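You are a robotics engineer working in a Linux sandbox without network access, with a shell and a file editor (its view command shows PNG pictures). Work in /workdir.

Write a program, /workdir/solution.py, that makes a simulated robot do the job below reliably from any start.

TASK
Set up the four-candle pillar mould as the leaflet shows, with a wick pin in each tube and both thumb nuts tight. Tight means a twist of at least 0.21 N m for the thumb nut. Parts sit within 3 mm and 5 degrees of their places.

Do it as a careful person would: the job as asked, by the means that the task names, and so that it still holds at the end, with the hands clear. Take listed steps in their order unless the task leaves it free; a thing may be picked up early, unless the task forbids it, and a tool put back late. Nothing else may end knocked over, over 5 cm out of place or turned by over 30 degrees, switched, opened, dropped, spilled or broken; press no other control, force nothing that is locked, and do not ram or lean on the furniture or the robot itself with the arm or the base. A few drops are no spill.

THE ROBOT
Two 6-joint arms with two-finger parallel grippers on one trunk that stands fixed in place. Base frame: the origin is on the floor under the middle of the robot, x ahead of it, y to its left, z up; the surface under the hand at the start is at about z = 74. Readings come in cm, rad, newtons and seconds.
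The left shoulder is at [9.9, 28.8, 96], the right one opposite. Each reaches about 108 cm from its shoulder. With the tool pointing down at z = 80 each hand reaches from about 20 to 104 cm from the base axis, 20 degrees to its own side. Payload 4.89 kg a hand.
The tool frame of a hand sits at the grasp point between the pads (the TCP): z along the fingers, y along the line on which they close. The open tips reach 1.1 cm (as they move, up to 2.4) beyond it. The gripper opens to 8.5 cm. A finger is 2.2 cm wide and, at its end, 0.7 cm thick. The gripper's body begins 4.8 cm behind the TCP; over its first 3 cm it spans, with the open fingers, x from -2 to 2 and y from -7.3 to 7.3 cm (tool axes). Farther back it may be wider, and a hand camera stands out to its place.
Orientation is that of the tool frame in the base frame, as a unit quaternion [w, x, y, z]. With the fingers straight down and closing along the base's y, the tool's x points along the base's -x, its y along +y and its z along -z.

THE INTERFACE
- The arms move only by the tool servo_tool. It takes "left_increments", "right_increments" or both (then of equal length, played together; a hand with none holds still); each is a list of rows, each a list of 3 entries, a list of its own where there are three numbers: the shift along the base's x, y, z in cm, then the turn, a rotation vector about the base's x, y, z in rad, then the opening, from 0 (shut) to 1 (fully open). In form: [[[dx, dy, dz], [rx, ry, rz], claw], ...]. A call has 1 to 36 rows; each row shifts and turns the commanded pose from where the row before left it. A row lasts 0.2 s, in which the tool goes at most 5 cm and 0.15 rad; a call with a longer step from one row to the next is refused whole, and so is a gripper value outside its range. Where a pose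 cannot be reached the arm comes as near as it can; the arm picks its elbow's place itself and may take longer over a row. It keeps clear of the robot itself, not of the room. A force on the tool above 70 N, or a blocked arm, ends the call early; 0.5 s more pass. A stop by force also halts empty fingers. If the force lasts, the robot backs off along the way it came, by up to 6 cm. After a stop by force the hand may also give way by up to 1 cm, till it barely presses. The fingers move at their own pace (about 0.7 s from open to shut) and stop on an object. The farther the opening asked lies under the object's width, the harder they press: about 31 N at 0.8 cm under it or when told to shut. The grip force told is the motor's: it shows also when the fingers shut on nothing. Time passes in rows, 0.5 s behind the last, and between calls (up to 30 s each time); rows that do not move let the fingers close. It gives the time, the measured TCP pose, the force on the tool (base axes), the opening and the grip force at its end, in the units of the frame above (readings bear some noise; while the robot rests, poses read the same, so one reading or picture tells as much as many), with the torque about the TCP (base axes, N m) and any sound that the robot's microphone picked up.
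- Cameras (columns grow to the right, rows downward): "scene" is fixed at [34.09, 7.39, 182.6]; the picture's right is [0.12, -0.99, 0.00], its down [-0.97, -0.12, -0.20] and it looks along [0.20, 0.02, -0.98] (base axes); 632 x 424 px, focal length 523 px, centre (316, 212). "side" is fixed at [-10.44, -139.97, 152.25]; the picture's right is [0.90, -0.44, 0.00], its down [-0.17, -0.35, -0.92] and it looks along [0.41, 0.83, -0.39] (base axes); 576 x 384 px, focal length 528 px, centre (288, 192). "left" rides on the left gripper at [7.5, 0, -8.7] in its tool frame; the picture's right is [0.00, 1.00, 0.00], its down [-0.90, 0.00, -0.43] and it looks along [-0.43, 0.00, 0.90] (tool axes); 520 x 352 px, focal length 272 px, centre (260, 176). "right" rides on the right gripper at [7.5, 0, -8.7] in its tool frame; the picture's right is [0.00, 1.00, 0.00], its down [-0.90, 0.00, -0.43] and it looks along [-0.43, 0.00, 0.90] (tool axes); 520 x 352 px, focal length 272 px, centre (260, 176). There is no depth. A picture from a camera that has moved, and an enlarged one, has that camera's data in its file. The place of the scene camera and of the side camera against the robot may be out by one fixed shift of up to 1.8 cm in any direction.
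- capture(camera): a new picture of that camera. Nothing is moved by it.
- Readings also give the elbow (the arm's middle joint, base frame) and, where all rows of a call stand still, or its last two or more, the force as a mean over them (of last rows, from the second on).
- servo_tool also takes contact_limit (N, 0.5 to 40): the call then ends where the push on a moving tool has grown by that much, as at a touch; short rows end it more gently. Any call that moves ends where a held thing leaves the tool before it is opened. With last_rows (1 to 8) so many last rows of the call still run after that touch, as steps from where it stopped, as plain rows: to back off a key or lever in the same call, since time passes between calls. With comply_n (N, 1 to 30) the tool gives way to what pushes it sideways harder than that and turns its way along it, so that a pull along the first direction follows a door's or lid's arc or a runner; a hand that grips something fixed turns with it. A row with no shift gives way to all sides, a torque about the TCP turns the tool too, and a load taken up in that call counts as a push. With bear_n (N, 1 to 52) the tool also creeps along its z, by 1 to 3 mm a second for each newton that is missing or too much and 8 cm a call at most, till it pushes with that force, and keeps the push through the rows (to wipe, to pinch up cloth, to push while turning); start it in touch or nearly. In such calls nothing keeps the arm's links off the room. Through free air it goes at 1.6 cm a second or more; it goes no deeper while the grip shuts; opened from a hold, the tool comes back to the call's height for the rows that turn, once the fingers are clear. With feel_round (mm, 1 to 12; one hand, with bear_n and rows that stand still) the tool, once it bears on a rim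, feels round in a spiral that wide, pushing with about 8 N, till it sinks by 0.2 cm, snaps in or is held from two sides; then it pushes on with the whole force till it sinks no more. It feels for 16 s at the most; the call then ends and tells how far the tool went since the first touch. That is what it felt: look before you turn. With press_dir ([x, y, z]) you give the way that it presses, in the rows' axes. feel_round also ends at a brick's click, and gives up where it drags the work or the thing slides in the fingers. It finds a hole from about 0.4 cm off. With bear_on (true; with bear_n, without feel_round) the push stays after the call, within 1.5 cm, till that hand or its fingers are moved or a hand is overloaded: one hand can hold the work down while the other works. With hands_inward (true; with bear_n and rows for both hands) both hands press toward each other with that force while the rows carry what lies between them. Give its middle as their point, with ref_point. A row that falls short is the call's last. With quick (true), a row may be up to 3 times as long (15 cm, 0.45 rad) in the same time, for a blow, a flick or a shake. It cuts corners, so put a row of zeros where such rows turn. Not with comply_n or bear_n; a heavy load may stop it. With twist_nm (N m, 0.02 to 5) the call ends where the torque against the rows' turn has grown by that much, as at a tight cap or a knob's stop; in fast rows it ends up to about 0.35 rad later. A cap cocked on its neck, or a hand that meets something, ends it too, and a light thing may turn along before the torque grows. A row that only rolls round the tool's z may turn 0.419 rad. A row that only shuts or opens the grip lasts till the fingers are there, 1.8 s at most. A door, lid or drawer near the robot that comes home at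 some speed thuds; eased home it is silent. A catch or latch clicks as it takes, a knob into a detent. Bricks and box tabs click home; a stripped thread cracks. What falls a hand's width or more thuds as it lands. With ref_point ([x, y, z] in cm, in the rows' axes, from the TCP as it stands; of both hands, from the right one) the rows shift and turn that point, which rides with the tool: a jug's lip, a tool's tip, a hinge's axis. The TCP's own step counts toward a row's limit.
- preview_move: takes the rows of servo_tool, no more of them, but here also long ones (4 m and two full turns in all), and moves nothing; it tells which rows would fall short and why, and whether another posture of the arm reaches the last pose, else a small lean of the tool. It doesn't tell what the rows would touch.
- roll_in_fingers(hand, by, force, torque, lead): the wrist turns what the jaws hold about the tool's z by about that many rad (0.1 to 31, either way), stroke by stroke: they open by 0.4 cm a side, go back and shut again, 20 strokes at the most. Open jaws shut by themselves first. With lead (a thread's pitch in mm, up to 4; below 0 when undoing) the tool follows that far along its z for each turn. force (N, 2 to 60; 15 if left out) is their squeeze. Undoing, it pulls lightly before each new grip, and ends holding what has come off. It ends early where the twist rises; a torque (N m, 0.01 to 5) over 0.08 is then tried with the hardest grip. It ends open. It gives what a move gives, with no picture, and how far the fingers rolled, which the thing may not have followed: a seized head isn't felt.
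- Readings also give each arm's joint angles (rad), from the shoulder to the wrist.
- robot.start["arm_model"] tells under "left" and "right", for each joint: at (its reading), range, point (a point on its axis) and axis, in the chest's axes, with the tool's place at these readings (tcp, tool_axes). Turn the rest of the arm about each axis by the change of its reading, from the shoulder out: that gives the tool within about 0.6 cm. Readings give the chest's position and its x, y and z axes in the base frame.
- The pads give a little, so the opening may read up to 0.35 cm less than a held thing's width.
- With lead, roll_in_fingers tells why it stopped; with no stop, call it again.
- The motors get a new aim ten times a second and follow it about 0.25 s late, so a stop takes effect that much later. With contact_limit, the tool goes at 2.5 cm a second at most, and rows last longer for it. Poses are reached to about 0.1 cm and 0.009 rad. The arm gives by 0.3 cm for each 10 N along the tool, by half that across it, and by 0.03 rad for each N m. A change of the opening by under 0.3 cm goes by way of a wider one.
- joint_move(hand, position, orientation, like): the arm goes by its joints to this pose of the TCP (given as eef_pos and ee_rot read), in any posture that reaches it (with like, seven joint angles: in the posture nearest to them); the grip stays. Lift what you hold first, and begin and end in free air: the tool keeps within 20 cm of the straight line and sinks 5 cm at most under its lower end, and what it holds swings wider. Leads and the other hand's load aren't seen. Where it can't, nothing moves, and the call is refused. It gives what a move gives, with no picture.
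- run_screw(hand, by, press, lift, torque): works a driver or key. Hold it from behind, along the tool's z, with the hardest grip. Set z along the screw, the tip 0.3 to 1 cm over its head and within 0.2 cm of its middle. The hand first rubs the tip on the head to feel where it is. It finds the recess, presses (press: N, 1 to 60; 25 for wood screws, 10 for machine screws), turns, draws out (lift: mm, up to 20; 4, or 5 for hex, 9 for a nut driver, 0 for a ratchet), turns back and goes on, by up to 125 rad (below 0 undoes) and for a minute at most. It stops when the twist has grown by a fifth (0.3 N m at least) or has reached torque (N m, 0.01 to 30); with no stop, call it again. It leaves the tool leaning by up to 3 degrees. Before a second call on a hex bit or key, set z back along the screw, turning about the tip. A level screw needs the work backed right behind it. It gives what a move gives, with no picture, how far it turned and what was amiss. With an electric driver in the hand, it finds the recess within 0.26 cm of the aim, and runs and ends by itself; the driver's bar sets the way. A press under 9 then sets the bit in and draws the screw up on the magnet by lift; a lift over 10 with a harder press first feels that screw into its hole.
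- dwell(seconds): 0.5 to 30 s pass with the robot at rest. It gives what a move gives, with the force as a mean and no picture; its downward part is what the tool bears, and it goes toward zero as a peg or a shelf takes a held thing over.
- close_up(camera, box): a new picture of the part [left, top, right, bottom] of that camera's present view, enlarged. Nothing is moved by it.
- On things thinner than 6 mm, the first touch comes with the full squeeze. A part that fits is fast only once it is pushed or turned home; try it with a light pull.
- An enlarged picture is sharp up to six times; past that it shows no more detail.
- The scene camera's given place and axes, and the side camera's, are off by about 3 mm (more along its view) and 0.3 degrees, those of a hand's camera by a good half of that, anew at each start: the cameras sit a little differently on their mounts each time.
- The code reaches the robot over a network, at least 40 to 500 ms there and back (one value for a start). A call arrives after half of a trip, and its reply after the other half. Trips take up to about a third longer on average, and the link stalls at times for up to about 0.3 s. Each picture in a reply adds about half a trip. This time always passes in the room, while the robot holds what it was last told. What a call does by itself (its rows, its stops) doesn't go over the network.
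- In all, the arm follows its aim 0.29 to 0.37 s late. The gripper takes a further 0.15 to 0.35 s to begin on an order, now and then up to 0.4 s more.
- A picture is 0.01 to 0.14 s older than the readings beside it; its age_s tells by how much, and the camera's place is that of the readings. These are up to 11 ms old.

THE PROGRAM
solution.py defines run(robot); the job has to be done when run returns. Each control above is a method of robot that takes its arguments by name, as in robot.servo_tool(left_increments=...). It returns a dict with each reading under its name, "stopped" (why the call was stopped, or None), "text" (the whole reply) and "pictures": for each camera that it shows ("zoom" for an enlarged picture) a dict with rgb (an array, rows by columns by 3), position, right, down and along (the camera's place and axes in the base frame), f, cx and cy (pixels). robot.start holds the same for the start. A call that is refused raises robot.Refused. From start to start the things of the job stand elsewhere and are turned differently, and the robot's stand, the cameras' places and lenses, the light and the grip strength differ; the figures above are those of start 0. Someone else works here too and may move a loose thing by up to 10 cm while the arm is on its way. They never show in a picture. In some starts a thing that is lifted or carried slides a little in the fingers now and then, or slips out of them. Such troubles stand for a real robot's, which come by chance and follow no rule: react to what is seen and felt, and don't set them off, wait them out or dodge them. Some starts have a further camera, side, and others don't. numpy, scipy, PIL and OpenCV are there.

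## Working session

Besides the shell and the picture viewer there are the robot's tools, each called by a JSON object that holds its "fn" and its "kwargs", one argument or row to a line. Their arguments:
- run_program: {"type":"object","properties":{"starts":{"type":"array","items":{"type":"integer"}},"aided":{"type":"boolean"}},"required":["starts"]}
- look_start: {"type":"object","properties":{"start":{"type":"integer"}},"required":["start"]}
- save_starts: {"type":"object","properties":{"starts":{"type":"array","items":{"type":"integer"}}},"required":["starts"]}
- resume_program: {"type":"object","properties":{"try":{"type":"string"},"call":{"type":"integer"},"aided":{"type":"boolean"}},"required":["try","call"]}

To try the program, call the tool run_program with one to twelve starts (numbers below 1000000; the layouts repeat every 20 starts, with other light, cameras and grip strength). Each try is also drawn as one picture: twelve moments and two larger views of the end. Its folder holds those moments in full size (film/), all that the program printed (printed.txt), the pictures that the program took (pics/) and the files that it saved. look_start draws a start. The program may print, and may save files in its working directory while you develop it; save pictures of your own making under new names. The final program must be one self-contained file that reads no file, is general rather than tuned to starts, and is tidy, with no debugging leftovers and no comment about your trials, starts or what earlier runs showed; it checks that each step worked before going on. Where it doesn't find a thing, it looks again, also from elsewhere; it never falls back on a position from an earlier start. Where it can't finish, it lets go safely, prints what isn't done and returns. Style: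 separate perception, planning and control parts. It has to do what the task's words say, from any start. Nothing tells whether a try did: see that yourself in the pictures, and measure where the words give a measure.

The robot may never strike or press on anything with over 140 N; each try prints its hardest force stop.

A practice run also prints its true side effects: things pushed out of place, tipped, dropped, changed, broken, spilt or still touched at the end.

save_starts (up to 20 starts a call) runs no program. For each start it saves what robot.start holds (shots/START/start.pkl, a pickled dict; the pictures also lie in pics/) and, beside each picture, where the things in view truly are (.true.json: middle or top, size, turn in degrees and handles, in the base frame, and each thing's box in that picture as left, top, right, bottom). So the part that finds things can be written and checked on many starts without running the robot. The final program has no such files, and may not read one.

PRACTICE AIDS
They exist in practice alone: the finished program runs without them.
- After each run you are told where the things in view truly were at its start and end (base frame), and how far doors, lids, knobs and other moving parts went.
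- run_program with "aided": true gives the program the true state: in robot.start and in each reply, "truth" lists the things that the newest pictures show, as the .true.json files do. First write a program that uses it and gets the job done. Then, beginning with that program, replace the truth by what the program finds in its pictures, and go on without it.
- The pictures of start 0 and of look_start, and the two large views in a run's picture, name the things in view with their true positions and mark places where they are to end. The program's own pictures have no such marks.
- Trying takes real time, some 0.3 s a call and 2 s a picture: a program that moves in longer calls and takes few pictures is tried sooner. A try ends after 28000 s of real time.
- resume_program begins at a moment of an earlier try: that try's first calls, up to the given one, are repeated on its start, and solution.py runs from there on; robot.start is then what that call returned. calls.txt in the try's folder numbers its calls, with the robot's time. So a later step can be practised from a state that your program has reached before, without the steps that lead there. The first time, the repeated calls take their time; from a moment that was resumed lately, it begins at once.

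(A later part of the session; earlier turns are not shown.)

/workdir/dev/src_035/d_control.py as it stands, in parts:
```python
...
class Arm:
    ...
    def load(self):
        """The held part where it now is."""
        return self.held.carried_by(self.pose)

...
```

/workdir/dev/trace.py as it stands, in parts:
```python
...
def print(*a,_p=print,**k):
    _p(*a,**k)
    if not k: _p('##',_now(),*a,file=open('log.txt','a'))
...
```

```bash
cd /workdir/dev; cat > pm.py <<'E'
import sys,glob,cv2,numpy as np,json
run,a,b,out=sys.argv[1],int(sys.argv[2]),int(sys.argv[3]),sys.argv[4]
cols=int(sys.argv[5]) if len(sys.argv)>5 else 4
F=[f for f in sorted(glob.glob(f'../runs/{run}/pics/*.png')) if a<=int(f.split('/')[-1].split('_')[0])<=b]
ims=[]
for f in F:
    im=cv2.imread(f); j=json.load(open(f[:-3]+'json')); n=f.split('/')[-1][:-4]
    R=np.array([j['right'],j['down'],j['along']]).T; C=np.array([[0,1,0],[-.9,0,-.43],[-.43,0,.9]]).T; T=R@np.linalg.inv(C); tcp=np.array(j['position'])-T@[7.5,0,-8.7]
    print(n,tcp.round(1),'z',T[:,2].round(2),'x',T[:,0].round(2))
    cv2.putText(im,n,(5,20),0,.7,(0,255,255),2); ims.append(cv2.resize(im,(int(1800/cols),int(1800/cols*352/520))))
while len(ims)%cols: ims.append(ims[0]*0)
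cv2.imwrite(out,np.vstack([np.hstack(ims[i:i+cols]) for i in range(0,len(ims),cols)]))
E
python3 pm.py 035_start2621 440 510 m.png; ls ../runs/035_start3128/pics | grep png | tr '\n' ' '; grep -v servo_tool ../runs/035_start3128/calls.txt | awk '$1>180 && $1<400' | tr '\n' ';'; sed -n 395,412p ../runs/035_start2621/calls.txt
```

```text
445_right [68.2  7.1 93.6] z [ 0. -0. -1.] x [-1. -0. -0.]
447_right [78.6  0.7 93.8] z [-0.  0. -1.] x [-0.08  1.    0.  ]
453_right [78.5  0.6 76.6] z [ 0.    0.01 -1.  ] x [-0.08  1.    0.01]
457_right [77.  -0.9 93.6] z [ 0.  0. -1.] x [-0.  1.  0.]
460_right [68.1 -1.1 92.4] z [-0. -0. -1.] x [-0.  1. -0.]
471_right [56.5 -1.  93.7] z [ 0.  0. -1.] x [0. 1. 0.]
474_right [68.1 -0.9 92.5] z [ 0.    0.01 -1.  ] x [0.   1.   0.01]
485_right [57.  -1.  93.7] z [ 0.01  0.   -1.  ] x [0.02 1.   0.  ]
488_right [68.2 -0.8 92.4] z [-0.    0.01 -1.  ] x [-0.01  1.    0.01]
501_right [68.2 -0.9 93.7] z [-0.  0. -1.] x [-1.  0.  0.]
503_right [ 67.2  -1.  102.4] z [-0.  0. -1.] x [-1.  0.  0.]
505_right [ 66.1  -3.2 112.1] z [ 0.01  0.   -1.  ] x [-0.7  -0.72 -0.01]
507_right [ 65.9   1.1 112.2] z [-0. -0. -1.] x [-0.7   0.72  0.  ]
000_left.png 000_right.png 000_scene.png 000_side.png 004_right.png 006_right.png 009_right.png 011_right.png 014_right.png 018_left.png 020_left.png 023_left.png 025_left.png 028_left.png 032_right.png 038_right.png 043_right.png 049_right.png 057_right.png 060_right.png 065_right.png 070_right.png 075_right.png 086_right.png 088_right.png 093_right.png 099_right.png 101_right.png 107_right.png 112_right.png 117_right.png 126_right.png 128_right.png 134_right.png 138_right.png 143_right.png 153_right.png 156_right.png 161_right.png 166_right.png 169_right.png 178_right.png 180_right.png 187_right.png 190_right.png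 193_right.png 201_right.png 204_right.png 209_right.png 214_right.png 217_right.png 225_right.png 228_left.png 235_left.png 239_left.png 242_left.png 251_left.png 254_right.png 259_right.png 265_right.png 268_right.png 273_right.png 277_right.png 281_right.png 292_right.png 294_right.png 300_right.png 306_right.png 308_right.png 310_right.png 313_right.png 315_right.png 317_right.png 319_right.png 321_right.png 323_right.png 326_right.png 328_right.png 330_right.png 332_right.png 334_right.png 336_right.png 339_right.png 341_right.png 343_right.png 345_right.png 347_right.png 349_right.png 352_right.png 355_left.png 357_left.png 359_left.png 361_left.png 363_left.png 366_left.png 369_right.png 371_right.png 373_right.png 375_right.png 377_right.png 380_right.png 382_right.png 384_right.png 386_right.png 388_right.png 390_right.png 392_right.png 394_right.png 397_right.png 399_right.png 401_right.png 403_right.png 405_right.png 407_right.png 409_right.png 412_right.png 415_left.png 417_left.png 419_left.png 422_right.png 424_right.png 426_right.png 430_left.png 432_left.png 434_left.png 437_right.png 439_right.png 441_right.png 443_right.png 445_right.png 448_right.png 453_right.png 457_right.png 460_right.png 468_right.png 471_right.png 473_right.png 475_right.png 477_right.png 479_right.png 481_right.png 483_right.png 485_right.png 487_right.png 489_right.png 492_right.png 494_right.png 496_right.png 498_right.png 500_right.png 502_right.png 504_right.png 506_right.png 508_right.png 510_right.png 513_right.png 515_right.png 518_left.png 520_left.png 522_left.png 524_left.png 526_left.png 528_left.png 531_right.png 533_right.png 536_right.png 538_right.png 540_right.png 542_right.png 544_right.png 546_right.png 548_right.png 550_right.png 552_right.png 554_right.png 556_right.png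 558_right.png 561_right.png 563_right.png 565_right.png 567_right.png 569_right.png 571_right.png 573_right.png 576_left.png 578_left.png 580_left.png 584_right.png 586_right.png 588_right.png 591_left.png 593_left.png 595_left.png 598_right.png 600_right.png 602_right.png 604_right.png 606_right.png 609_right.png 612_left.png 614_left.png 616_left.png 618_left.png 620_left.png 622_left.png 624_left.png 626_left.png 628_left.png 187 439.0 s capture;190 447.7 s capture;196 464.4 s capture;200 473.7 s capture;203 479.5 s capture;211 501.9 s capture;214 510.4 s capture;218 521.7 s capture;221 528.5 s dwell;224 534.1 s capture;226 537.6 s capture;231 550.2 s capture;235 559.5 s capture;238 569.7 s capture;249 592.2 s capture;251 595.5 s capture;256 608.3 s capture;259 615.2 s dwell;262 620.8 s capture;264 624.2 s capture;266 629.5 s capture;268 637.6 s capture;270 643.3 s capture;272 648.5 s capture;274 656.5 s capture;276 662.3 s capture;278 667.6 s capture;280 675.6 s capture;282 681.3 s capture;284 686.6 s capture;286 694.6 s capture;288 700.3 s capture;290 705.5 s capture;292 713.6 s capture;294 719.5 s capture;296 724.7 s capture;298 732.8 s capture;300 738.5 s capture;302 743.8 s capture;304 751.8 s capture;307 760.7 s capture;309 765.8 s capture;311 773.8 s capture;313 779.4 s capture;315 784.7 s capture;317 792.7 s capture;320 802.3 s capture;322 807.6 s capture;324 815.7 s capture;326 821.3 s capture;328 826.7 s capture;330 834.7 s capture;332 840.4 s capture;334 845.6 s capture;336 853.7 s capture;338 859.4 s capture;340 864.6 s capture;342 872.7 s capture;344 878.4 s capture;346 883.6 s capture;348 891.6 s capture;350 897.5 s capture;352 902.8 s capture;354 910.9 s capture;356 916.6 s capture;358 921.9 s capture;360 929.9 s capture;363 939.7 s capture;365 945.0 s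 capture;367 953.0 s capture;370 961.9 s capture;372 967.2 s capture;374 975.2 s capture;377 985.2 s capture;379 990.4 s capture;381 998.4 s capture;384 1008.2 s capture;386 1013.4 s capture;388 1021.5 s capture;390 1027.0 s capture;392 1032.3 s capture;394 1039.8 s capture;399 1054.4 s capture;395 918.8 s servo_tool
396 919.0 s capture
397 920.5 s servo_tool
398 928.5 s servo_tool
399 930.4 s servo_tool
400 932.4 s servo_tool
401 932.5 s capture
402 935.0 s servo_tool
403 936.5 s servo_tool
404 938.7 s servo_tool
405 938.8 s capture
406 941.3 s servo_tool
407 943.4 s servo_tool
408 943.6 s capture
409 945.0 s servo_tool
410 946.3 s servo_tool
411 947.7 s servo_tool
412 950.3 s servo_tool
```

View /workdir/dev/m.png

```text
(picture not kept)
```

```bash
cd /workdir/dev; sed -n 1,420p src/b_percept.py
```

```text
# =============================================================================================
# Perception
# =============================================================================================

TABLE_COLOUR = np.array([79.0, 100.0, 87.0])
UNCALIBRATED = np.r_[np.zeros(6), 0.2]


def ramp(x, low, high):
    return np.clip((x - low) / (high - low), 0, 1)


class View:
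    """A picture of a hand camera, corrected by the camera's errors.

    mount holds them: a shift, a turn, and the pixels by which its blur widens bright things.
    """

    def __init__(self, picture, gap, mount=UNCALIBRATED):
        self.rgb = np.asarray(picture["rgb"], np.float32)
        self.gap = gap
        self.focal = float(picture["f"])
        self.centre = np.array([picture["cx"], picture["cy"]], float)
        self.told_position = np.array(picture["position"], float)
        self.told_axes = Rotation.from_matrix(
            np.array([picture[k] for k in ("right", "down", "along")], float).T).as_matrix()
        tool_axes = self.told_axes @ CAMERA_AXES.T
        self.tool = Pose(self.told_position - tool_axes @ CAMERA_AT, tool_axes)
        self.remount(mount)

    def remount(self, mount):
        self.position = self.told_position + self.told_axes @ mount[:3]
        self.axes = self.told_axes @ Rotation.from_rotvec(mount[3:6]).as_matrix()
        self.blur = float(mount[6])

    def depth(self, points):
        return (np.asarray(points) - self.position) @ self.axes[:, 2]

    def project(self, points):
        local = (np.asarray(points) - self.position) @ self.axes
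        return self.centre + self.focal * local[..., :2] / np.maximum(local[..., 2:], 0.3)

    def on_level(self, pixels, z):
        """Where the rays through these pixels meet the height z."""
        rays = (np.asarray(pixels) - self.centre) / self.focal @ self.axes[:, :2].T + self.axes[:, 2]
        return self.position + rays * (z - self.position[2]) / np.minimum(rays[..., 2:], -0.02)

    def sample(self, image, pixels, outside=0.0):
        return ndimage.map_coordinates(image, [pixels[..., 1] - 0.5, pixels[..., 0] - 0.5],
                                       order=1, cval=outside)

    def draw(self, hulls, grow=0, origin=(0, 0), shape=None):
        """A mask of these convex bodies, in the whole picture or in a window of it."""
        mask = np.zeros(shape or self.rgb.shape[:2], np.uint8)
        for hull in hulls:
            if self.depth(hull).max() > 1:
                pixels = np.clip(self.project(hull) - origin - 0.5, -2000, 2000)
                cv2.fillConvexPoly(mask, cv2.convexHull(np.int32(pixels * 16)), 1, shift=4)
        return grown(mask, grow)

    @cached_property
    def open_view(self):
        """1 where the hand's own fingers don't stand in the way."""
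        hulls = [self.tool.world(box_corners(*box)) for box in finger_boxes(self.gap)]
        return 1 - self.draw(hulls, grow=int(self.focal / 90)).astype(np.float32)

    def open_view_past(self, hulls):
        """1 where neither the fingers nor these bodies stand in the way."""
        return self.open_view * (1 - self.draw(hulls, grow=3))

    @cached_property
    def sharp(self):
        """The picture with the blur of a soft lens taken out, so that edges lie where they belong."""
        light = (self.rgb / 255) ** 2.2
        detail = light - cv2.GaussianBlur(light, (0, 0), 0.9)
        return 255 * np.maximum(light + 3 * ramp(self.blur, 0.12, 0.43) * detail, light / 2) ** (1 / 2.2)

    @cached_property
    def colours(self):
        """How much each pixel has of each colour, after a white balance on the green table."""
        smooth = cv2.GaussianBlur(self.rgb, (0, 0), 0.6)
        r, g, b = smooth.transpose(2, 0, 1)
        table = (g > 1.1 * r) & (g < 1.6 * r) & (g > 1.03 * b) & (g < 1.35 * b) & (g > 35)
        if table.mean() > 0.03:
            smooth = smooth * np.float32(TABLE_COLOUR / np.median(smooth[table], axis=0))
        r, g, b = smooth.transpose(2, 0, 1)
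        total = r + g + b + 15
        red = ramp((r - g) / total, 0.1, 0.25) * ramp((g - b) / total, 0.17, 0.11)
        yellow = ramp((np.minimum(r, g) - b) / total, 0.06, 0.15)
        blue = ramp((b - r) / total, 0.09, 0.17)
        plain = ramp((r - g) / total, 0.1, 0.05) * (1 - yellow) * (1 - blue)
        green = ramp((g - (r + b) / 2) / total, 0.012, 0.042)
        return {"red": red, "yellow": yellow, "blue": blue,
                "green": plain * green, "grey": plain * (1 - green),
                "bright": plain * ramp(r, 90, 125) * (1 - green ** 2),
                "dark": plain * (1 - green) * ramp(g, 100, 80)}

    @cached_property
    def table(self):
        """1 within the table's outline."""
        green = cv2.erode(np.uint8(self.colours["green"] > 0.8), np.ones((7, 7), np.uint8))
        mask = np.zeros_like(green)
        if green.any():
            cv2.fillConvexPoly(mask, cv2.convexHull(cv2.findNonZero(green)), 1)
        return mask

    def level_map(self, image, z, centre, half, step):
        """The image as it lies at height z, on a square grid (rows along x) about centre."""
        ticks = np.arange(-half, half + step / 2, step)
        x, y = np.meshgrid(centre[0] + ticks, centre[1] + ticks, indexing="ij")
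        pixels = self.project(np.stack([x, y, np.full_like(x, z)], axis=-1))
        return self.sample(image, pixels).astype(np.float32)


def grown(mask, pixels):
    if pixels < 1:
        return mask
    return cv2.dilate(mask, cv2.getStructuringElement(cv2.MORPH_ELLIPSE, (2 * pixels + 1,) * 2))


# ---- fitting a model's edges to a picture ---------------------------------------------------

@dataclass
class Edges:
    """Points on edges, each with a tangent and a direction in which the picture gets darker."""
    points: np.ndarray
    tangents: np.ndarray
    darker: np.ndarray

    @classmethod
    def ring(cls, radius, height, sign, x=0.0, count=48):
        around = spokes(count)
        return cls(radius * around + [x, 0, height], np.cross(UP, around), sign * around)

    @classmethod
    def line(cls, start, end, darker, count):
        points = np.linspace(start, end, count)
        return cls(points, np.tile(unit(points[1] - points[0]), (count, 1)), np.tile(darker, (count, 1)))

    @classmethod
    def join(cls, many):
        return cls(*(np.vstack([getattr(e, name) for e in many])
                     for name in ("points", "tangents", "darker")))

    def only(self, chosen):
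        return Edges(self.points[chosen], self.tangents[chosen], self.darker[chosen])

    def on(self, part):
        return Edges(part.world(self.points), self.tangents @ part.axes.T, self.darker @ part.axes.T)


def find_edges(view, image, edges, reach, least, usable=None):
    """The sharpest step in the image near each model point: pixels, normals and validity."""
    pixels = view.project(edges.points)
    along = unit(view.project(edges.points + 0.01 * edges.tangents) - pixels)
    normals = along[:, ::-1] * [1, -1]
    side = ((view.project(edges.points + 0.01 * edges.darker) - pixels) * normals).sum(1)
    normals = normals * np.where(side < 0, -1, 1)[:, None]
    step = 0.25
    offsets = np.arange(-reach - 2, reach + 2.01, step)
    profiles = view.sample(image, pixels[:, None] + offsets[:, None] * normals[:, None], np.nan)
    fall = -ndimage.gaussian_filter1d(profiles, 0.7 / step, axis=1, order=1, mode="nearest") / step
    fall = np.nan_to_num(fall)
    inner = np.abs(offsets) <= reach
    peak = np.argmax(np.where(inner, fall, -np.inf), axis=1)
    before, top, after = (fall[np.arange(len(peak)), peak + k] for k in (-1, 0, 1))
    shift = np.clip(0.5 * (before - after) / np.minimum(before - 2 * top + after, -1e-6), -1, 1)
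    found = pixels + (offsets[peak] + step * shift)[:, None] * normals
    visible = view.sample(view.open_view if usable is None else usable, pixels) > 0.9
    return found, normals, visible & (top > least) & (top >= before) & (top >= after), visible


def solve(residuals, start, spread, centre=None, scale=0.4, rounds=6):
    """Robust least squares in pixels; spread is how far each unknown may be from centre."""
    x = np.array(start, float)
    centre = x.copy() if centre is None else centre
    spread = np.asarray(spread, float)
    for _ in range(rounds):
        r = residuals(x)
        jacobian = np.stack([(residuals(x + h) - r) / h.sum()
                             for h in np.diag(np.minimum(spread * 0.01, 1e-3))], axis=1)
        weighted = jacobian.T / (scale ** 2 + r ** 2)
        x -= np.linalg.solve(weighted @ jacobian + np.diag(spread ** -2.0),
                             weighted @ r + (x - centre) / spread ** 2)
    return x


def fit_part(view, image, part, edges, spread, reach, pivot=None, least=2.5, usable=None):
    """Shifts and turns a part till its edges lie on the image's.

    spread tells how far it may shift along, and turn about, the axes of pivot. The score becomes
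    the share of the edge points in view that agree.
    """
    pivot = pivot or Pose(part.position)
    spread = np.asarray(spread, float)
    free = spread > 0

    def moved(x):
        change = np.zeros(6)
        change[free] = x
        return part.turned(pivot.axes @ change[3:], pivot.position).shifted(pivot.axes @ change[:3])

    pixels = reach * view.focal / max(view.depth(part.world(edges.points)).mean(), 8)
    x = start = np.zeros(free.sum())
    for within in [r for r in (pixels, pixels / 2) if r > 2.5] + [2.5, 1.5]:
        placed = edges.on(moved(x))
        found, normals, good, visible = find_edges(view, image, placed, within, least, usable)
        if good.sum() < 8:
            return replace(part, score=0.0)

        def residuals(y):
            return ((view.project(moved(y).world(edges.points)) - found) * normals).sum(1)[good]

        x = solve(residuals, x, spread[free], start, scale=max(0.4, within / 5), rounds=4)
    agree = (np.abs(residuals(x)) < 0.5 + view.focal / 1400).sum()
    return replace(moved(x), score=float(agree / max(visible.sum(), len(good) / 4)))


# ---- the round parts ------------------------------------------------------------------------

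def ring_edges(rings):
    return Edges.join([Edges.ring(*ring) for ring in rings])


def outline_edges(view, part):
    """The points of a round part's rims that lie on its outline in this view."""
    rims = {rim for r0, r1, z0, z1, _ in part.kind.frusta for rim in ((r0, z0), (r1, z1))}
    edges = Edges.join([Edges.ring(radius, height, 1) for radius, height in sorted(rims)])
    beyond = view.project(part.world(edges.points + 0.08 * edges.darker))
    outside = np.ones(len(beyond), bool)
    for hull in part.hulls():
        contour = cv2.convexHull(np.float32(view.project(hull)))
        outside &= [cv2.pointPolygonTest(contour, (float(u), float(v)), False) < 0 for u, v in beyond]
    return edges.only(outside)


def coloured_hulls(part):
    """The pieces of a part that show its colour: of a pin, that is the top of its foot."""
    if part.kind is PIN:
        return [part.world(PIN.radius * spokes(24) + 0.8 * UP)]
    return part.hulls()


def match_outline(view, colour, usable, part, reach):
    """Slides a part's outline over a colour map. Gives it at its best place, with a score."""
    hulls = coloured_hulls(part)
    pixels = view.project(np.vstack(hulls))
    if view.depth(part.position) < 4 or np.ptp(pixels, axis=0).max() > 400:
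        return replace(part, score=0.0)
    rim = int(np.clip(0.25 * view.focal / view.depth(part.position), 2, 5))
    low = np.floor(pixels.min(0)).astype(int) - rim - 2
    size = np.ceil(pixels.max(0)).astype(int) + rim + 3 - low
    inside = view.draw(hulls, origin=low, shape=(size[1], size[0]))
    around = (grown(inside, rim) - inside).astype(np.float32)
    inside = inside.astype(np.float32)

    def window(image):
        shift = np.float32([[1, 0, reach - low[0]], [0, 1, reach - low[1]]])
        return cv2.warpAffine(image, shift, tuple(int(s) + 2 * reach for s in size),
                              flags=cv2.INTER_NEAREST)

    def share(template, least):
        seen = cv2.matchTemplate(window(usable), template, cv2.TM_CCORR)
        hit = cv2.matchTemplate(window(colour * usable), template, cv2.TM_CCORR)
        return hit / np.maximum(seen, least * template.sum() + 1e-6)

    scores = share(inside, 0.85) - share(around, 0.3)
    row, column = np.unravel_index(np.argmax(scores), scores.shape)
    anchor = np.vstack(hulls).mean(0)
    moved = view.on_level(view.project(anchor) + [column - reach, row - reach], anchor[2])
    return replace(part.shifted(moved - anchor), score=float(scores[row, column]))


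def table_around(view, part, usable):
    """The share of green table in a band round the part."""
    inside = view.draw(part.hulls())
    gap = int(np.clip(0.2 * view.focal / view.depth(part.position), 2, 5))
    band = (grown(inside, 2 * gap) - grown(inside, gap)) * usable
    return float((band * view.colours["green"]).sum() / max(band.sum(), 1))


def shows_bare_table(view, part, usable):
    """Whether the view shows plain table where the part was thought to be."""
    pixels = view.project(np.vstack(coloured_hulls(part)))
    inside = view.draw(coloured_hulls(part)) > 0
    return bool(view.sample(usable, pixels).mean() > 0.7 and inside.any()
                and (view.colours["green"] * usable)[inside].mean() > 0.6)


def centre_standing(view, part, usable=None, reach=0.3):
    """Centres a part that stands on either end by the rings on top of it."""
    rings = part.kind.rings if part.axis[2] > 0 else part.kind.under_rings
    return fit_part(view, view.sharp[..., part.kind.channel], part, ring_edges(rings),
                    (1, 1, 0, 0, 0, 0), reach, least=1.5, usable=usable)


def bore_darkness(view, spacer):
    """By what share the bore is darker than the rest of the end that is turned to the camera."""
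    end = spacer.at(SPACER.height * ((view.position - spacer.middle) @ spacer.axis > 0))
    rings = [view.project(end + radius * spokes(16) @ spacer.axes.T) for radius in (0.2, 0.7)]
    bore, face = (np.median(view.sample(view.sharp[..., 1], ring)) for ring in rings)
    return (face - bore) / (face + 10)


def right_way_up(view, part, usable=None):
    """Above zero if the view shows the top of this upright part, below if it shows another side."""
    if part.kind is SPACER:
        return bore_darkness(view, part) - 0.22
    if not part.kind.under_rings:
        return 1.0
    return (centre_standing(view, part, usable).score
            - centre_standing(view, part.flipped(), usable).score - part.kind.top_lead)


def standing_parts(view, kind, usable):
    """The parts of one kind that stand upright on the table in this view."""
    colour = view.colours[kind.colour].copy()
    blobs, _ = ndimage.label(grown(np.uint8(colour * usable > 0.5), 1))
    rise = np.vstack(coloured_hulls(Part(np.zeros(3), kind=kind)))[:, 2].mean()
    found = []
    for index, box in enumerate(ndimage.find_objects(blobs), 1):
        for _ in range(3):
            rows, columns = np.nonzero((blobs[box] == index) & (colour[box] > 0.5))
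            if len(rows) < 12:
                break
            pixels = np.c_[columns + box[1].start, rows + box[0].start] + 0.5
            foot = view.on_level(pixels.mean(0), TABLE + rise) - rise * UP
            disc = np.pi * (kind.radius * view.focal / view.depth(foot)) ** 2
            if not (0.25 * disc < len(rows) < (15 if kind is TUBE else 2.8) * disc
                    and view.depth(foot) < 75):
                break
            part = Part(foot, kind=kind)
            for reach in (int(np.ptp(pixels, axis=0).max() / 2) + 2, 4, 2):
                part = match_outline(view, colour, usable, part, reach)
            if part.score < 0.45:
                break
            apart = all(flat_distance(part.position, old.position) > 2 * kind.radius for old in found)
            if apart and table_around(view, part, usable) > 0.4:
                found.append(centre_standing(view, part, usable))
            colour[view.draw(coloured_hulls(part), grow=2) > 0] = 0
    return [part for part in found
            if part.score > kind.least_score and right_way_up(view, part, usable) > 0]


# ---- the base and the trough ----------------------------------------------------------------

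def plate_edges(kind, long_from=0.0):
    """The sides of a bright plate with rounded corners; the long ones from long_from outward."""
    length, width, z = kind.plate
    x, y = length / 2, width / 2
    lines = []
    for s in (-1, 1):
        lines.append(Edges.line((s * x, 1 - y, z), (s * x, y - 1, z), (s, 0, 0), 16))
        lines += [Edges.line((t * long_from, s * y, z), (t * (x - 1), s * y, z), (0, s, 0),
                             int(2 * (x - long_from)) + 1) for t in (-1, 1)]
    return Edges.join(lines)


PLATE_EDGES = {
    BASE: plate_edges(BASE),
    TROUGH: Edges.join([plate_edges(TROUGH, TROUGH_WALLS / 2 + 0.8)]
                       + [Edges.ring(TROUGH_HOLE, TROUGH_FLOOR - 0.05, -1, x, 32) for x in SOCKETS]
                       + [Edges.ring(EAR_HOLE, TROUGH_FLOOR, -1, x, 20) for x in STUDS])}


def centre_plate(view, plate, reach, usable=None, spread=(2, 2, 0, 0, 0, 0.2)):
    return fit_part(view, view.sharp.min(axis=2), plate, PLATE_EDGES[plate.kind], spread, reach,
                    least=6, usable=usable)


def find_plate(view, kind, usable, level=TABLE):
    """The best place on this level for a bright rectangle with a row of round holes."""
    length, width, height = kind.plate
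    z, step = level + height, 0.4
    centre = view.on_level(view.centre, z)
    half = min(1.1 * (view.position[2] - z), 60) // step * step
    evidence = view.level_map((2 * view.colours["bright"] - 1) * usable, z, centre, half, step)
    x, y = np.meshgrid(*[np.arange(-42, 43) * step] * 2, indexing="ij")
    best = Part.level(kind, 0, 0, score=-1.0)
    for angle in np.radians(np.arange(0, 180, 3)):
        along, across = x * np.cos(angle) + y * np.sin(angle), y * np.cos(angle) - x * np.sin(angle)
        beyond = np.maximum(np.abs(along) - length / 2, np.abs(across) - width / 2)
        hole = np.min([np.hypot(along - s, across) for s in SOCKETS], axis=0) < 1.4
        face, band = (beyond < -0.2) & ~hole, (beyond > 0.3) & (beyond < 1.3)
        kernel = face / face.sum() - band / band.sum()
        if kind is TROUGH:
            kernel += face / face.sum() - hole / hole.sum()
        scores = cv2.filter2D(evidence, -1, np.float32(kernel), borderType=cv2.BORDER_CONSTANT)
        i, j = np.unravel_index(np.argmax(scores), scores.shape)
        if scores[i, j] > best.score:
            best = Part.level(kind, centre[0] - half + i * step, centre[1] - half + j * step, angle,
                              level, float(scores[i, j]))
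    return centre_plate(view, best, 1.0 if kind is BASE else 0.7, usable)


def follow_trough(view, trough, usable):
    """Centres the trough near an earlier sighting, which may have been out by one hole."""
    step = (SOCKETS[1] - SOCKETS[0]) * trough.axes[:, 0]
    fits = {holes: centre_plate(view, trough.shifted(holes * step), 0.5, usable) for holes in (-1, 0, 1)}
    return fits[max(fits, key=lambda holes: fits[holes].score - 0.12 * abs(holes))]


def sight_base(view):
    """The base in the view of a camera that isn't calibrated, and may be nearer or farther than told."""
    base = find_plate(view, BASE, view.open_view)
    outline = centre_plate(view, base, 0.5, spread=(1, 1, 1, 0, 0, 0.1)).score
    return replace(base, score=outline * table_around(view, base, view.open_view))


def calibrate(views, base):
    """The errors of the hand cameras and the base's place, from each hand's views of the base."""
    hands = list(views)
    start = np.r_[base.position[:2], base.heading, np.zeros(7 * len(hands))]
    spread = np.r_[2, 2, 0.2, np.tile([0.1, 0.1, 0.2, 0.002, 0.002, 0.001, 0.03], len(hands))]

    def posed(x):
        edges = PLATE_EDGES[BASE].on(Part.level(BASE, *x[:3]))
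        for hand, mount in zip(hands, x[3:].reshape(-1, 7)):
            for view in views[hand]:
```

```bash
cd /workdir/dev; sed -n 565,742p src/b_percept.py; cat src/c_plan.py | sed -n 1,374p
```

```text
    return part.shifted(drop * UP) if abs(drop) < 0.5 else part


def is_borne(part, known):
    """Whether a part touches the table or a known part, rather than hanging in the air."""
    others = cKDTree(np.vstack([other.surface() for other in known]))
    return part.lowest < TABLE + 0.7 or others.query(part.surface())[0].min() < 0.7


def find_stray(views, kind, known, centre):
    """The best sighting of a part of this kind, at any pose, that is none of the known parts.

    known begins with the base.
    """
    evidence = [stray_evidence(view, kind, known, view.depth(centre)) for view in views]
    parts = [fit_stray(views, evidence, kind, lump) for lump in carve(views, evidence, centre)]
    parts = [at_rest(views, replace(part, score=outline_score(views, evidence, part))) for part in parts]
    return max((part for part in parts if part.score > 0.3 and is_borne(part, known)),
               key=lambda part: part.score, default=None)


# ---- a part in the hand ---------------------------------------------------------------------

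SEEN_IN_HAND = (PIN, SEAL, TUBE, TROUGH)


def locate_held(view, held):
    """Where a part (given in the tool frame) is now seen to sit in the fingers."""
    kind, part = held.kind, held.carried_by(view.tool)
    pads = Pose(view.tool.world(1.2 * UP), view.tool.axes)
    if kind is TROUGH:
        image, edges = view.sharp.min(axis=2), PLATE_EDGES[kind]
        spread = (0.1, 0.02, 0.3, 0, 0.01, 0.002)
    elif kind is PIN:
        image, edges = view.sharp.min(axis=2), ring_edges(kind.rings)
        spread = (0.01, 0.02, 0.05, 0.003, 0.01, 0)
    else:
        image, edges = 100 * view.colours[kind.colour], outline_edges(view, part)
        spread = (0.1, 0.02, 0.3, 0, 0.01 if kind is TUBE else 0.002, 0)
    return fit_part(view, image, part, edges, spread, 0.7, pads, least=4).relative_to(view.tool)


def follow_held(view, held):
    """Where an upright part is seen that may have slid a good way down in the fingers.

    To the camera, a pin that has slid looks much like one that leans; sliding is the likelier.
    """
    options = []
    for slide in np.arange(0, 2.8, 0.25):
        guess = held.shifted(-slide * held.axis)
        seen = locate_held(view, guess)
        options.append((seen.score - flat_distance(seen.position, guess.position) - 0.1 * slide, seen))
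    return max(options, key=lambda option: option[0])[1]


# ---- a part at its seat ---------------------------------------------------------------------

def colour_share(view, part):
    inside = view.draw(coloured_hulls(part)) * view.open_view
    return float((inside * view.colours[part.kind.colour]).sum() / max(inside.sum(), 20))


def sits_home(view, part):
    """Whether the view shows this part at its seat: its colour, and its edges where they belong."""
    if part.kind is SPACER:
        seen = fit_part(view, -view.sharp.mean(axis=2), part, outline_edges(view, part),
                        (1, 1, 0, 0, 0, 0), 0.3, least=3)
    elif part.kind is TROUGH:
        seen = centre_plate(view, part, 0.4)
    else:
        seen = centre_standing(view, part)
    return (seen.score > 0.35 and flat_distance(seen.position, part.position) < 0.33
            and colour_share(view, part) > (0.65 if part.kind is PIN else 0.3))


# ---- what is known of the table -------------------------------------------------------------

class Bench:
    """The base, the parts that are home on it, those still loose, and where a finger was stopped."""

    def __init__(self, base):
        self.base = base
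        self.home = set()
        self.loose = []
        self.bumps = []

    def open_places(self, kind):
        return [place for place in kind.places if (kind, place) not in self.home]

    def loose_of(self, kind):
        return [part for part in self.loose if part.kind is kind]

    def lacks(self, kind):
        return len(self.loose_of(kind)) < len(self.open_places(kind))

    def assembly(self):
        return [self.base] + [seated(kind, place, self.base) for kind, place in self.home]

    def obstacles(self, *without):
        """Points on all that is in the way of a hand from above, which can't get under the trough."""
        parts = [part for part in self.assembly() + self.loose if part not in without]
        points = [part.surface() for part in parts] + self.bumps
        if not self.open_places(TROUGH):
            trough = seated(TROUGH, 0.0, self.base).surface()[::2]
            points += [trough - depth * UP for depth in (2, 4, 6, 8)]
        return np.vstack(points)

    def forget(self, part):
        self.loose = [other for other in self.loose if other is not part]

    def note(self, part):
        """Enters a sighting in place of any earlier one of the same part."""
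        apart = np.inf if part.kind is TROUGH else 1.8
        self.loose = [old for old in self.loose
                      if old.kind is not part.kind or flat_distance(old.middle, part.middle) > apart]
        self.loose.append(part)

    def centre_base(self, view, base, held):
        """The base, centred near this pose in a few small steps; None if too little of it shows."""
        above = self.home | (set() if self.open_places(TUBE) else {(TROUGH, 0.0)})
        hiding = [seated(kind, place, base) for kind, place in above]
        hiding += [held.carried_by(view.tool)] if held else []
        usable = view.open_view_past(hulls_of(hiding) + base.hulls()[1:])
        if (view.sample(usable, view.project(PLATE_EDGES[BASE].on(base).points)) > 0.9).mean() < 0.2:
            return None
        for _ in range(4):
            base = centre_plate(view, base, 0.5, usable, (0.05, 0.05, 0, 0, 0, 0.005))
            if base.score > 0.8:
                break
        return base

    def follow_base(self, view, held=None):
        """Keeps up with small shifts of the base. Gives False if the view shows that it has gone."""
        base = self.centre_base(view, self.base, held)
        if base and base.score > 0.65:
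            self.base = base
        return base is None or base is self.base

    def seek_base(self, view, held=None):
        """Finds the base where it was, else anew, also by the trough on it. Tells whether it did."""
        known = self.base
        if self.follow_base(view, held) and self.base is not known:
            return True
        plates = [centre_plate(view, self.base, 1.5), find_plate(view, BASE, view.open_view)]
        if not self.open_places(TUBE):
            plates.append(find_plate(view, TROUGH, view.open_view, TROUGH.seat))
        found = []
        for plate in plates:
            heading = self.base.heading + wrapped(2 * (plate.heading - self.base.heading)) / 2
            base = self.centre_base(view, Part.level(BASE, *plate.position[:2], heading), held)
            if base and base.score > 0.65 and flat_distance(base.position, self.base.position) < 15:
                found.append((base.score + plate.score, base))
        if found:
            self.base = max(found, key=lambda option: option[0])[1]
        return bool(found)

    def take_in(self, view):
        """Brings the standing parts up to date with a view. Gives those that it shows."""
        usable = view.open_view_past(hulls_of(self.assembly()))
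        self.loose = [part for part in self.loose
                      if part.stray or not shows_bare_table(view, part, usable)]
        seen = []
        if self.open_places(TROUGH):
            known = [follow_trough(view, part, usable) for part in self.loose_of(TROUGH)]
            seen = [part for part in known or [find_plate(view, TROUGH, usable)]
                    if part.score > TROUGH.least_score]
        usable = view.open_view_past(hulls_of(self.assembly() + (seen or self.loose_of(TROUGH))))
        for kind in ROUND_KINDS:
            if self.open_places(kind):
                seen += standing_parts(view, kind, usable)
        for part in seen:
            self.note(part)
        return seen

    def seem_filled(self, view, kind):
        """The open places at which the view seems to show a part of this kind."""
        return [place for place in self.open_places(kind)
                if sits_home(view, seated(kind, place, self.base))]


# =============================================================================================
# Planning
# =============================================================================================

SAFE_LEVEL = STUD_TOP + 1.9
ARM_LENGTH, ARM_OFFSET, WRIST_LENGTH, TOOL_LENGTH, HOUSING = 81.6, 13.4, 10.0, 24.2, 6.5
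WALL, LEAFLET = 72.0, 18.0    # how far left of the base's middle, and how far behind it, they may begin
YAWS = np.radians(np.arange(-120, 121, 15))
TILTS = np.radians(np.arange(-60, 61, 7.5))
SEARCH_GRIDS = (((-12, 8), (-45, -15, 15, 45)), ((-16, 2, 16), (-55, -28, 0, 28, 55)))


# ---- reach and paths ------------------------------------------------------------------------

def spare_reach(shoulder, pose):
    """How far a pose is from where the arm is stretched out, or nears the other, parked hand."""
    x, y, _ = pose.position
    wrist = pose.position - TOOL_LENGTH * pose.axis - shoulder
    out = np.sqrt(max(wrist[:2] @ wrist[:2] - ARM_OFFSET ** 2, 0))
    lean = np.arctan2(pose.axis[:2] @ unit(wrist[:2]), -pose.axis[2])
    stretch = np.hypot(out - WRIST_LENGTH * np.cos(lean), wrist[2] - WRIST_LENGTH * np.sin(lean))
    return min(ARM_LENGTH - stretch, np.sign(shoulder[1]) * y + 0.6 * x - 8)


def within_reach(shoulder, pose, spare):
    """The pose, drawn toward the shoulder as far as the arm needs."""
    for _ in range(3):
        lack = max(spare - spare_reach(shoulder, pose), 0)
        pose = pose.shifted(lack * unit((shoulder - pose.position) * [1, 1, 0]))
    return pose


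def parking_pose(shoulder, base):
    return Pose.of_tool([40, np.clip(base.position[1] + 44 * np.sign(shoulder[1]), -50, 45), 112])


def viewpoint(target, distance, yaw=0.0, tilt=0.0, off_axis=0.15):
    """The pose from which the camera has the target in the part of its view above the fingers."""
    pose = Pose.of_tool(np.zeros(3), yaw, tilt)
    sight = CAMERA_AXES @ [0, -np.sin(off_axis), np.cos(off_axis)]
    return pose.shifted(target - pose.world(CAMERA_AT + distance * sight))


def aloft(pose, held=None, level=SAFE_LEVEL):
    """The pose straight above or below, at which the hand and its load just clear this level."""
    lowest = tip_height(pose, 0) - 0.3
    if held:
        lowest = min(lowest, held.carried_by(pose).lowest)
    return pose.shifted((level - lowest) * UP)


def beside(pose, base, coming_from):
    """A stop next to the base, so that a part passes over no more of the mould than it has to."""
    back = unit(np.cross(base.axes[:, 0], UP) * np.sign(base.axes[1, 0]))
    return pose.shifted((9 if (coming_from - base.position) @ back > 5 else -11.5) * back)


def poses_between(start, goal, shares, winding):
    """Poses on the straight way; winding is the whole turns in the start's yaw."""
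    angles = start.tool_angles + [winding, 0, 0]
    return [Pose.of_tool(start.position + s * (goal.position - start.position),
                         *(angles + s * (goal.tool_angles - angles))) for s in shares]


def rows_through(poses, opening):
    return [[(b.position - a.position).tolist(),
             Rotation.from_matrix(b.axes @ a.axes.T).as_rotvec().tolist(), opening]
            for a, b in zip(poses, poses[1:])]


def straight_path(start, goal, stride, winding):
    """Poses along a straight line, one for each row, starting and ending gently."""
    turn = np.abs(goal.tool_angles - start.tool_angles - [winding, 0, 0]).sum()
    steps = max(np.linalg.norm(goal.position - start.position) / stride, turn / 0.14)
    ease = [0.3, 0.7] if steps > 1.5 else [0.5] if steps > 0.4 else []
    weights = ease + [1.0] * int(np.ceil(max(steps - 2 * sum(ease), 0 if ease else 1))) + ease[::-1]
    return poses_between(start, goal, np.cumsum(weights) / sum(weights), winding)


# ---- room round the hand --------------------------------------------------------------------

def clearance(pose, boxes, obstacles):
    """The least distance, up to 2 cm, from the obstacles to these boxes of the gripper."""
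    points = pose.local(obstacles)
    near = points[((points > boxes[:, 0].min(0) - 2) & (points < boxes[:, 1].max(0) + 2)).all(axis=1)]
    outside = np.maximum(boxes[:, None, 0] - near, near - boxes[:, None, 1])
    distance = np.linalg.norm(np.maximum(outside, 0), axis=2) + np.minimum(outside.max(axis=2), 0)
    return float(distance.min(initial=2))


def clears_table(pose):
    return pose.world(BODY_CORNERS)[:, 2].min() > TABLE + 2.2


def wrist_housings(shoulder, pose):
    """The middles of the three housings between the gripper and the forearm."""
    first = pose.position - TOOL_LENGTH * pose.axis
    outward, radial = np.sign(shoulder[1]), (first - shoulder) * [1, 1, 0]
    swing = np.arcsin(min(ARM_OFFSET / np.linalg.norm(radial), 1))
    ahead = Rotation.from_rotvec(outward * swing * UP).apply(unit(radial))
    lean = np.arctan2(pose.axis @ ahead, -pose.axis[2])
    second = first - WRIST_LENGTH * (np.cos(lean) * ahead + np.sin(lean) * UP)
    return np.array([first, second, second + 12.7 * outward * np.cross(UP, ahead)])


def surrounding_room(points, base):
    """How far points keep from the table, the leaflet that leans back behind the parts, and the wall."""
    x, y, z = (points - base.position).T
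    return float(np.min([z, (z - x + LEAFLET) / np.sqrt(2), WALL - y]))


def off_the_wall(pose, base):
    """The pose, moved to the right as far as the forearm needs to keep off the wall at any yaw."""
    excess = pose.position[1] + ARM_OFFSET + HOUSING + 7 - base.position[1] - WALL
    return pose.shifted([0, -max(excess, 0), 0])


def arm_room(shoulder, pose, base, obstacles):
    """How much room a pose leaves: in the arm's reach, and round its wrist."""
    housings = wrist_housings(shoulder, pose)
    apart = np.linalg.norm(housings[:, None] - obstacles, axis=2).min()
    free = min(apart, surrounding_room(housings, base)) - HOUSING - 1
    return min(free, spare_reach(shoulder, pose) - 0.3, spare_reach(shoulder, aloft(pose)) + 1)


def carrying_level(way, held, gap, bench):
    """The lowest level at which the hand and its load keep clear of everything along this way."""
    obstacles, boxes = bench.obstacles(), gripper_boxes(gap)
    nearest = cKDTree(obstacles)

    def is_free(pose):
        load = held.carried_by(pose).surface()
        return min(clearance(pose, boxes, obstacles), nearest.query(load)[0].min(),
                   surrounding_room(np.vstack([load, pose.world(BODY_CORNERS)]), bench.base)) > 1.9

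    return next((level for level in np.arange(TABLE + 3, SAFE_LEVEL - 1, 2)
                 if level > held.carried_by(way[0]).lowest
                 and all(is_free(aloft(pose, held, level)) for pose in way)), SAFE_LEVEL)


# ---- taking a part --------------------------------------------------------------------------

@dataclass
class Grasp:
    part: Part
    pose: Pose
    width: float
    gap: float
    room: float
    merit: float = 0.0

    @property
    def cramped(self):
        """Whether the hand had better lean to get at this part."""
        return self.room < 0.35 and self.part.kind in ROUND_KINDS


def yaws_along(heading):
    """The yaws within the wrist's range at which the jaws close across this direction."""
    return [yaw for yaw in (wrapped(heading), wrapped(heading + np.pi)) if abs(yaw) < 2.1]


def plan_grasp(part, obstacles):
    """The way to take a standing part from above that leaves the most room round the gripper."""
    kind = part.kind
    centre = part.at(kind.tips + tip_reach(kind.width))
    grasps = []
    for yaw, margin in product(yaws_along(part.heading) if kind is TROUGH else YAWS[1:-1], (1.8, 0.9)):
        pose, gap = Pose.of_tool(centre, yaw), kind.width + margin
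        room = clearance(pose, gripper_boxes(gap), obstacles)
        grasps.append(Grasp(part, pose, kind.width, gap, room,
                            min(room, 1.2) + 0.4 * margin - 0.1 * abs(yaw)))
    return max(grasps, key=lambda grasp: grasp.merit)


def room_to_take(shoulder, grasp, base):
    """What an arm has to spare at a grasp from above: of its reach, and toward the wall."""
    return min(spare_reach(shoulder, grasp.pose) - 0.3,
               surrounding_room(wrist_housings(shoulder, grasp.pose), base) - HOUSING)


def stray_poses(part):
    """Poses at which the pads have a fair bite of a part as it lies, each with its width and bite."""
    floor = part.lowest + 0.2
    yaws = YAWS if abs(part.axis[2]) > 0.96 else yaws_along(np.arctan2(part.axis[1], part.axis[0]))
    for (low, high, width), yaw, tilt, depth in product(part.kind.stretches, yaws, TILTS, (0.85, 0.35)):
        pose = Pose.of_tool(np.zeros(3), yaw, tilt)
        pose = pose.shifted(part.at((low + high) / 2) - pose.world((tip_reach(width) - depth) * UP))
        pose = pose.shifted(max(floor - tip_height(pose, width), 0) * UP)
        x, _, z = pose.local([part.at(height) for height in np.linspace(low, high, 11)]).T
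        bite = np.mean((np.abs(x) < 1.0) & (z < tip_reach(width) - 0.15)) * max((high - low) / 1.2, 1)
        if bite > 0.5 and clears_table(pose) and clearance(pose, BODY_BOXES, part.surface()) > 0.5:
            yield pose, width, 2 * min(bite, 1) + 0.8 * min(tip_reach(width) - z.mean(), 1)


def plan_rescues(part, bench, shoulders):
    """Ways to take a fallen or hemmed-in part, each with a hand; first those that stand it up best."""
    obstacles = bench.obstacles(part)
    obstacles = obstacles[obstacles[:, 2] > part.lowest + 0.25]
    ways = [part, part.flipped()] if part.kind.reversible else [part]
    options, slants = [], {}
    for way in (way for way in ways if len(ways) == 1 or way.axis[2] > -0.5):
        for pose, width, hold in stray_poses(way):
            held, tilt = in_fingers(way, pose), pose.tool_angles[1]
            key = (round(held.slant, 2), *np.round(held.position, 1), np.sign(held.axis[0]))
            if key not in slants:
                slants[key] = min([slant for slant, _ in resting_tilts(held, width)]
                                  + [0.5 if upside_down(held) else np.pi])
            arm_rooms = {side: arm_room(shoulder, pose, bench.base, obstacles)
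                         for side, shoulder in shoulders.items()}
            for margin in (2.4, 1.0):
                room = clearance(pose, gripper_boxes(width + margin), obstacles)
                for side, other in arm_rooms.items():
                    least = min(room, other)
                    merit = (2 * min(least, 0.8) - 20 * (least < 0.1) - 2 * max(slants[key], 0.1) + hold
                             + 0.3 * margin - 0.5 * tilt ** 2 - 0.1 * abs(pose.tool_angles[0])
                             + 0.02 * min(other, 10))
                    options.append((side, Grasp(way, pose, width, width + margin, least, merit)))
    return sorted(options, key=lambda option: -option[1].merit)


def in_fingers(part, pose):
    """A part in the tool frame once the jaws have shut: they centre it and turn it along the pads."""
    held = part.relative_to(pose)
    if part.kind is TROUGH:
        held = held.turned(-wrapped(2 * held.heading) / 2 * UP, held.position)
    gripped = held.at((1.5 * UP - held.position) @ held.axis)
    return held.aimed(unit(held.axis * [1, 0, 1]), gripped).shifted([0, -gripped[1], 0])


def in_the_way(grasp, bench):
    """The loose part that leaves this grasp no room, if there is one."""
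    others = [part for part in bench.loose if flat_distance(part.middle, grasp.part.middle) > 0.1]
    rooms = [clearance(grasp.pose, gripper_boxes(grasp.gap), part.surface()) for part in others]
    return others[int(np.argmin(rooms))] if min(rooms, default=1) < 0.1 else None


# ---- passing a part from hand to hand -------------------------------------------------------

def upside_down(held):
    """Whether a part is held by its underside, so that one hand alone can't stand it up."""
    return held.kind in (SEAL, NUT) and held.axis[2] > 0.87


def plan_handover(held, shoulder, base):
    """The poses of the giving and the taking hand: they lean together, with their jaws crosswise."""
    inward, lean = -np.sign(shoulder[1]), 3 * np.pi / 8
    giving = Pose.of_tool([base.position[0] - 12, 0, SAFE_LEVEL + 7], roll=inward * lean)
    part = held.carried_by(giving)
    giving = giving.turned(rotation_between(part.axis, giving.axis), part.waist)
    taking = Pose.of_tool(part.waist, inward * np.pi / 2, lean)
    return giving, taking.drawn_back(tip_reach(2 * held.kind.radius) - 0.9)


# ---- setting a part down on the table -------------------------------------------------------

def touching_table(held, gap, spot, yaw, tilt):
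    """The pose at which the held part, or else a finger tip, meets the table at this spot."""
    pose = Pose.of_tool(np.zeros(3), yaw, tilt)
    part = held.carried_by(pose)
    lowest = min(part.lowest, tip_height(pose, gap))
    return pose.shifted(np.r_[spot[:2] - part.middle[:2], TABLE - lowest])


def resting_tilts(held, gap):
    """The tilts at which a held part can be let go on its end or its side; the most upright first.

    Each comes with how far the part is then from standing.
    """
    options = []
    for tilt in TILTS:
        pose = touching_table(held, gap, np.zeros(3), 0, tilt)
        slant = held.carried_by(pose).slant
        askew = wrapped(4 * slant) / 4
        if clears_table(pose) and abs(askew) <= held.kind.lean:
            options.append((slant if held.kind in (SEAL, NUT) else slant - askew + abs(askew), tilt))
    return sorted(options)


def plan_set_down(held, gap, bench, shoulders, side, here):
    """Poses at which to leave the held part in the open; best first.

    Spots near here are liked, and those from which either hand can take the part.
    """
    obstacles, shoulder = bench.obstacles(), shoulders[side]
    footprints = cKDTree(obstacles[:, :2])

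    def liking(spot):
        above = Pose.of_tool(spot + 12 * UP)
        shared = all(spare_reach(each, above) > 1.5 for each in shoulders.values())
        return 3 * shared - 0.04 * flat_distance(spot, here)

    spots = bench.base.position + [[x, y, 0] for x in range(-17, 15, 2) for y in range(-34, 35, 2)]
    spots = sorted(spots, key=lambda spot: -liking(spot) - min(footprints.query(spot[:2])[0], 9))[:90:3]
    options = []
    for (slant, tilt), spot, yaw in product(resting_tilts(held, gap)[:2], spots, YAWS[::2]):
        pose = touching_table(held, gap, spot, yaw, tilt)
        part = held.carried_by(pose)
        space = footprints.query(part.surface()[:, :2])[0].min()
        room = min(arm_room(shoulder, pose, bench.base, obstacles), space - 1)
        if slant > held.kind.lean:
            toward_top = np.sign(part.axis @ [np.cos(yaw), np.sin(yaw), 0])
            next_grasp = Pose.of_tool(part.middle + UP, yaw, 0.8 * toward_top)
            room = min(room, max(arm_room(shoulder, next_grasp, bench.base, obstacles), 0.4))
        if room > 0:
            room = min(room, clearance(pose, gripper_boxes(gap + 1.3), obstacles))
            merit = 2 * min(room, 2) + 0.5 * min(space, 7) - 6 * slant - 0.1 * abs(yaw) + liking(spot)
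            options.append((merit, room, pose))
    return [pose for _, room, pose in sorted(options, key=lambda option: -option[0]) if room > 0.3]


# ---- putting a part home --------------------------------------------------------------------

def plan_setting(held, target, yaw):
    """The pose of the TCP, near this yaw, that brings a held part onto its target."""
    pose = Pose.of_tool(np.zeros(3), yaw)
    pose = pose.turned(rotation_between(held.carried_by(pose).axis, UP), pose.position)
    if held.kind is TROUGH:
        error = wrapped(2 * (target.heading - held.carried_by(pose).heading)) / 2
        pose = pose.turned(error * UP, pose.position)
    return pose.shifted(target.position - held.carried_by(pose).position)


def setting_yaw(kind, target, base, present_yaw):
    """The jaws close across the base, clear of the studs, with the camera toward the nearer end.

    A pin is so thin that the camera can stay toward the robot, where it sees the whole base.
    A nut is set on with the wrist wound back, ready to turn it.
    """
    if kind is PIN:
        across = min(yaws_along(base.heading + np.pi / 2), key=abs)
        return across + 0.08 * (target.position - base.position)[1]
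    if kind is NUT:
        return 1.3
    if kind is TROUGH:
        return min(yaws_along(base.heading), key=lambda yaw: abs(yaw - present_yaw))
    outward = target.position - base.position
    return max(yaws_along(base.heading), key=lambda yaw: Pose.of_tool(UP, yaw).axes[:, 0] @ outward)


@dataclass
class Move:
    side: str
    grasp: Grasp
    place: float
    spare: float
    merit: float


def choose_move(bench, parts, shoulders, active):
    """Which hand takes which of these parts where: the place that is hardest to serve comes first.

    If the move's spare reach is below zero, no hand reaches both the part and the place.
    """
    kind = parts[0].kind
    grasps = [plan_grasp(part, bench.obstacles(part)) for part in parts]

    def best_for(place):
        target = seated(kind, place, bench.base)
        moves = []
        for grasp, (side, shoulder) in product(grasps, shoulders.items()):
            held = in_fingers(grasp.part, grasp.pose)
            above = aloft(plan_setting(held, target, grasp.pose.tool_angles[0]), held)
            to_part = room_to_take(shoulder, grasp, bench.base)
            spare = min(to_part, spare_reach(shoulder, above) - 0.7, 5)
            merit = (spare + 3 * min(grasp.room, 1) + grasp.part.score + (side == active)
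                     - 0.05 * flat_distance(grasp.part.position, target.position)
                     - 20 * (spare < 0) - 40 * (to_part < 0) - 10 * grasp.cramped)
            moves.append(Move(side, grasp, place, spare, merit))
        return max(moves, key=lambda move: move.merit)

    return min(map(best_for, bench.open_places(kind)), key=lambda move: move.spare)
```

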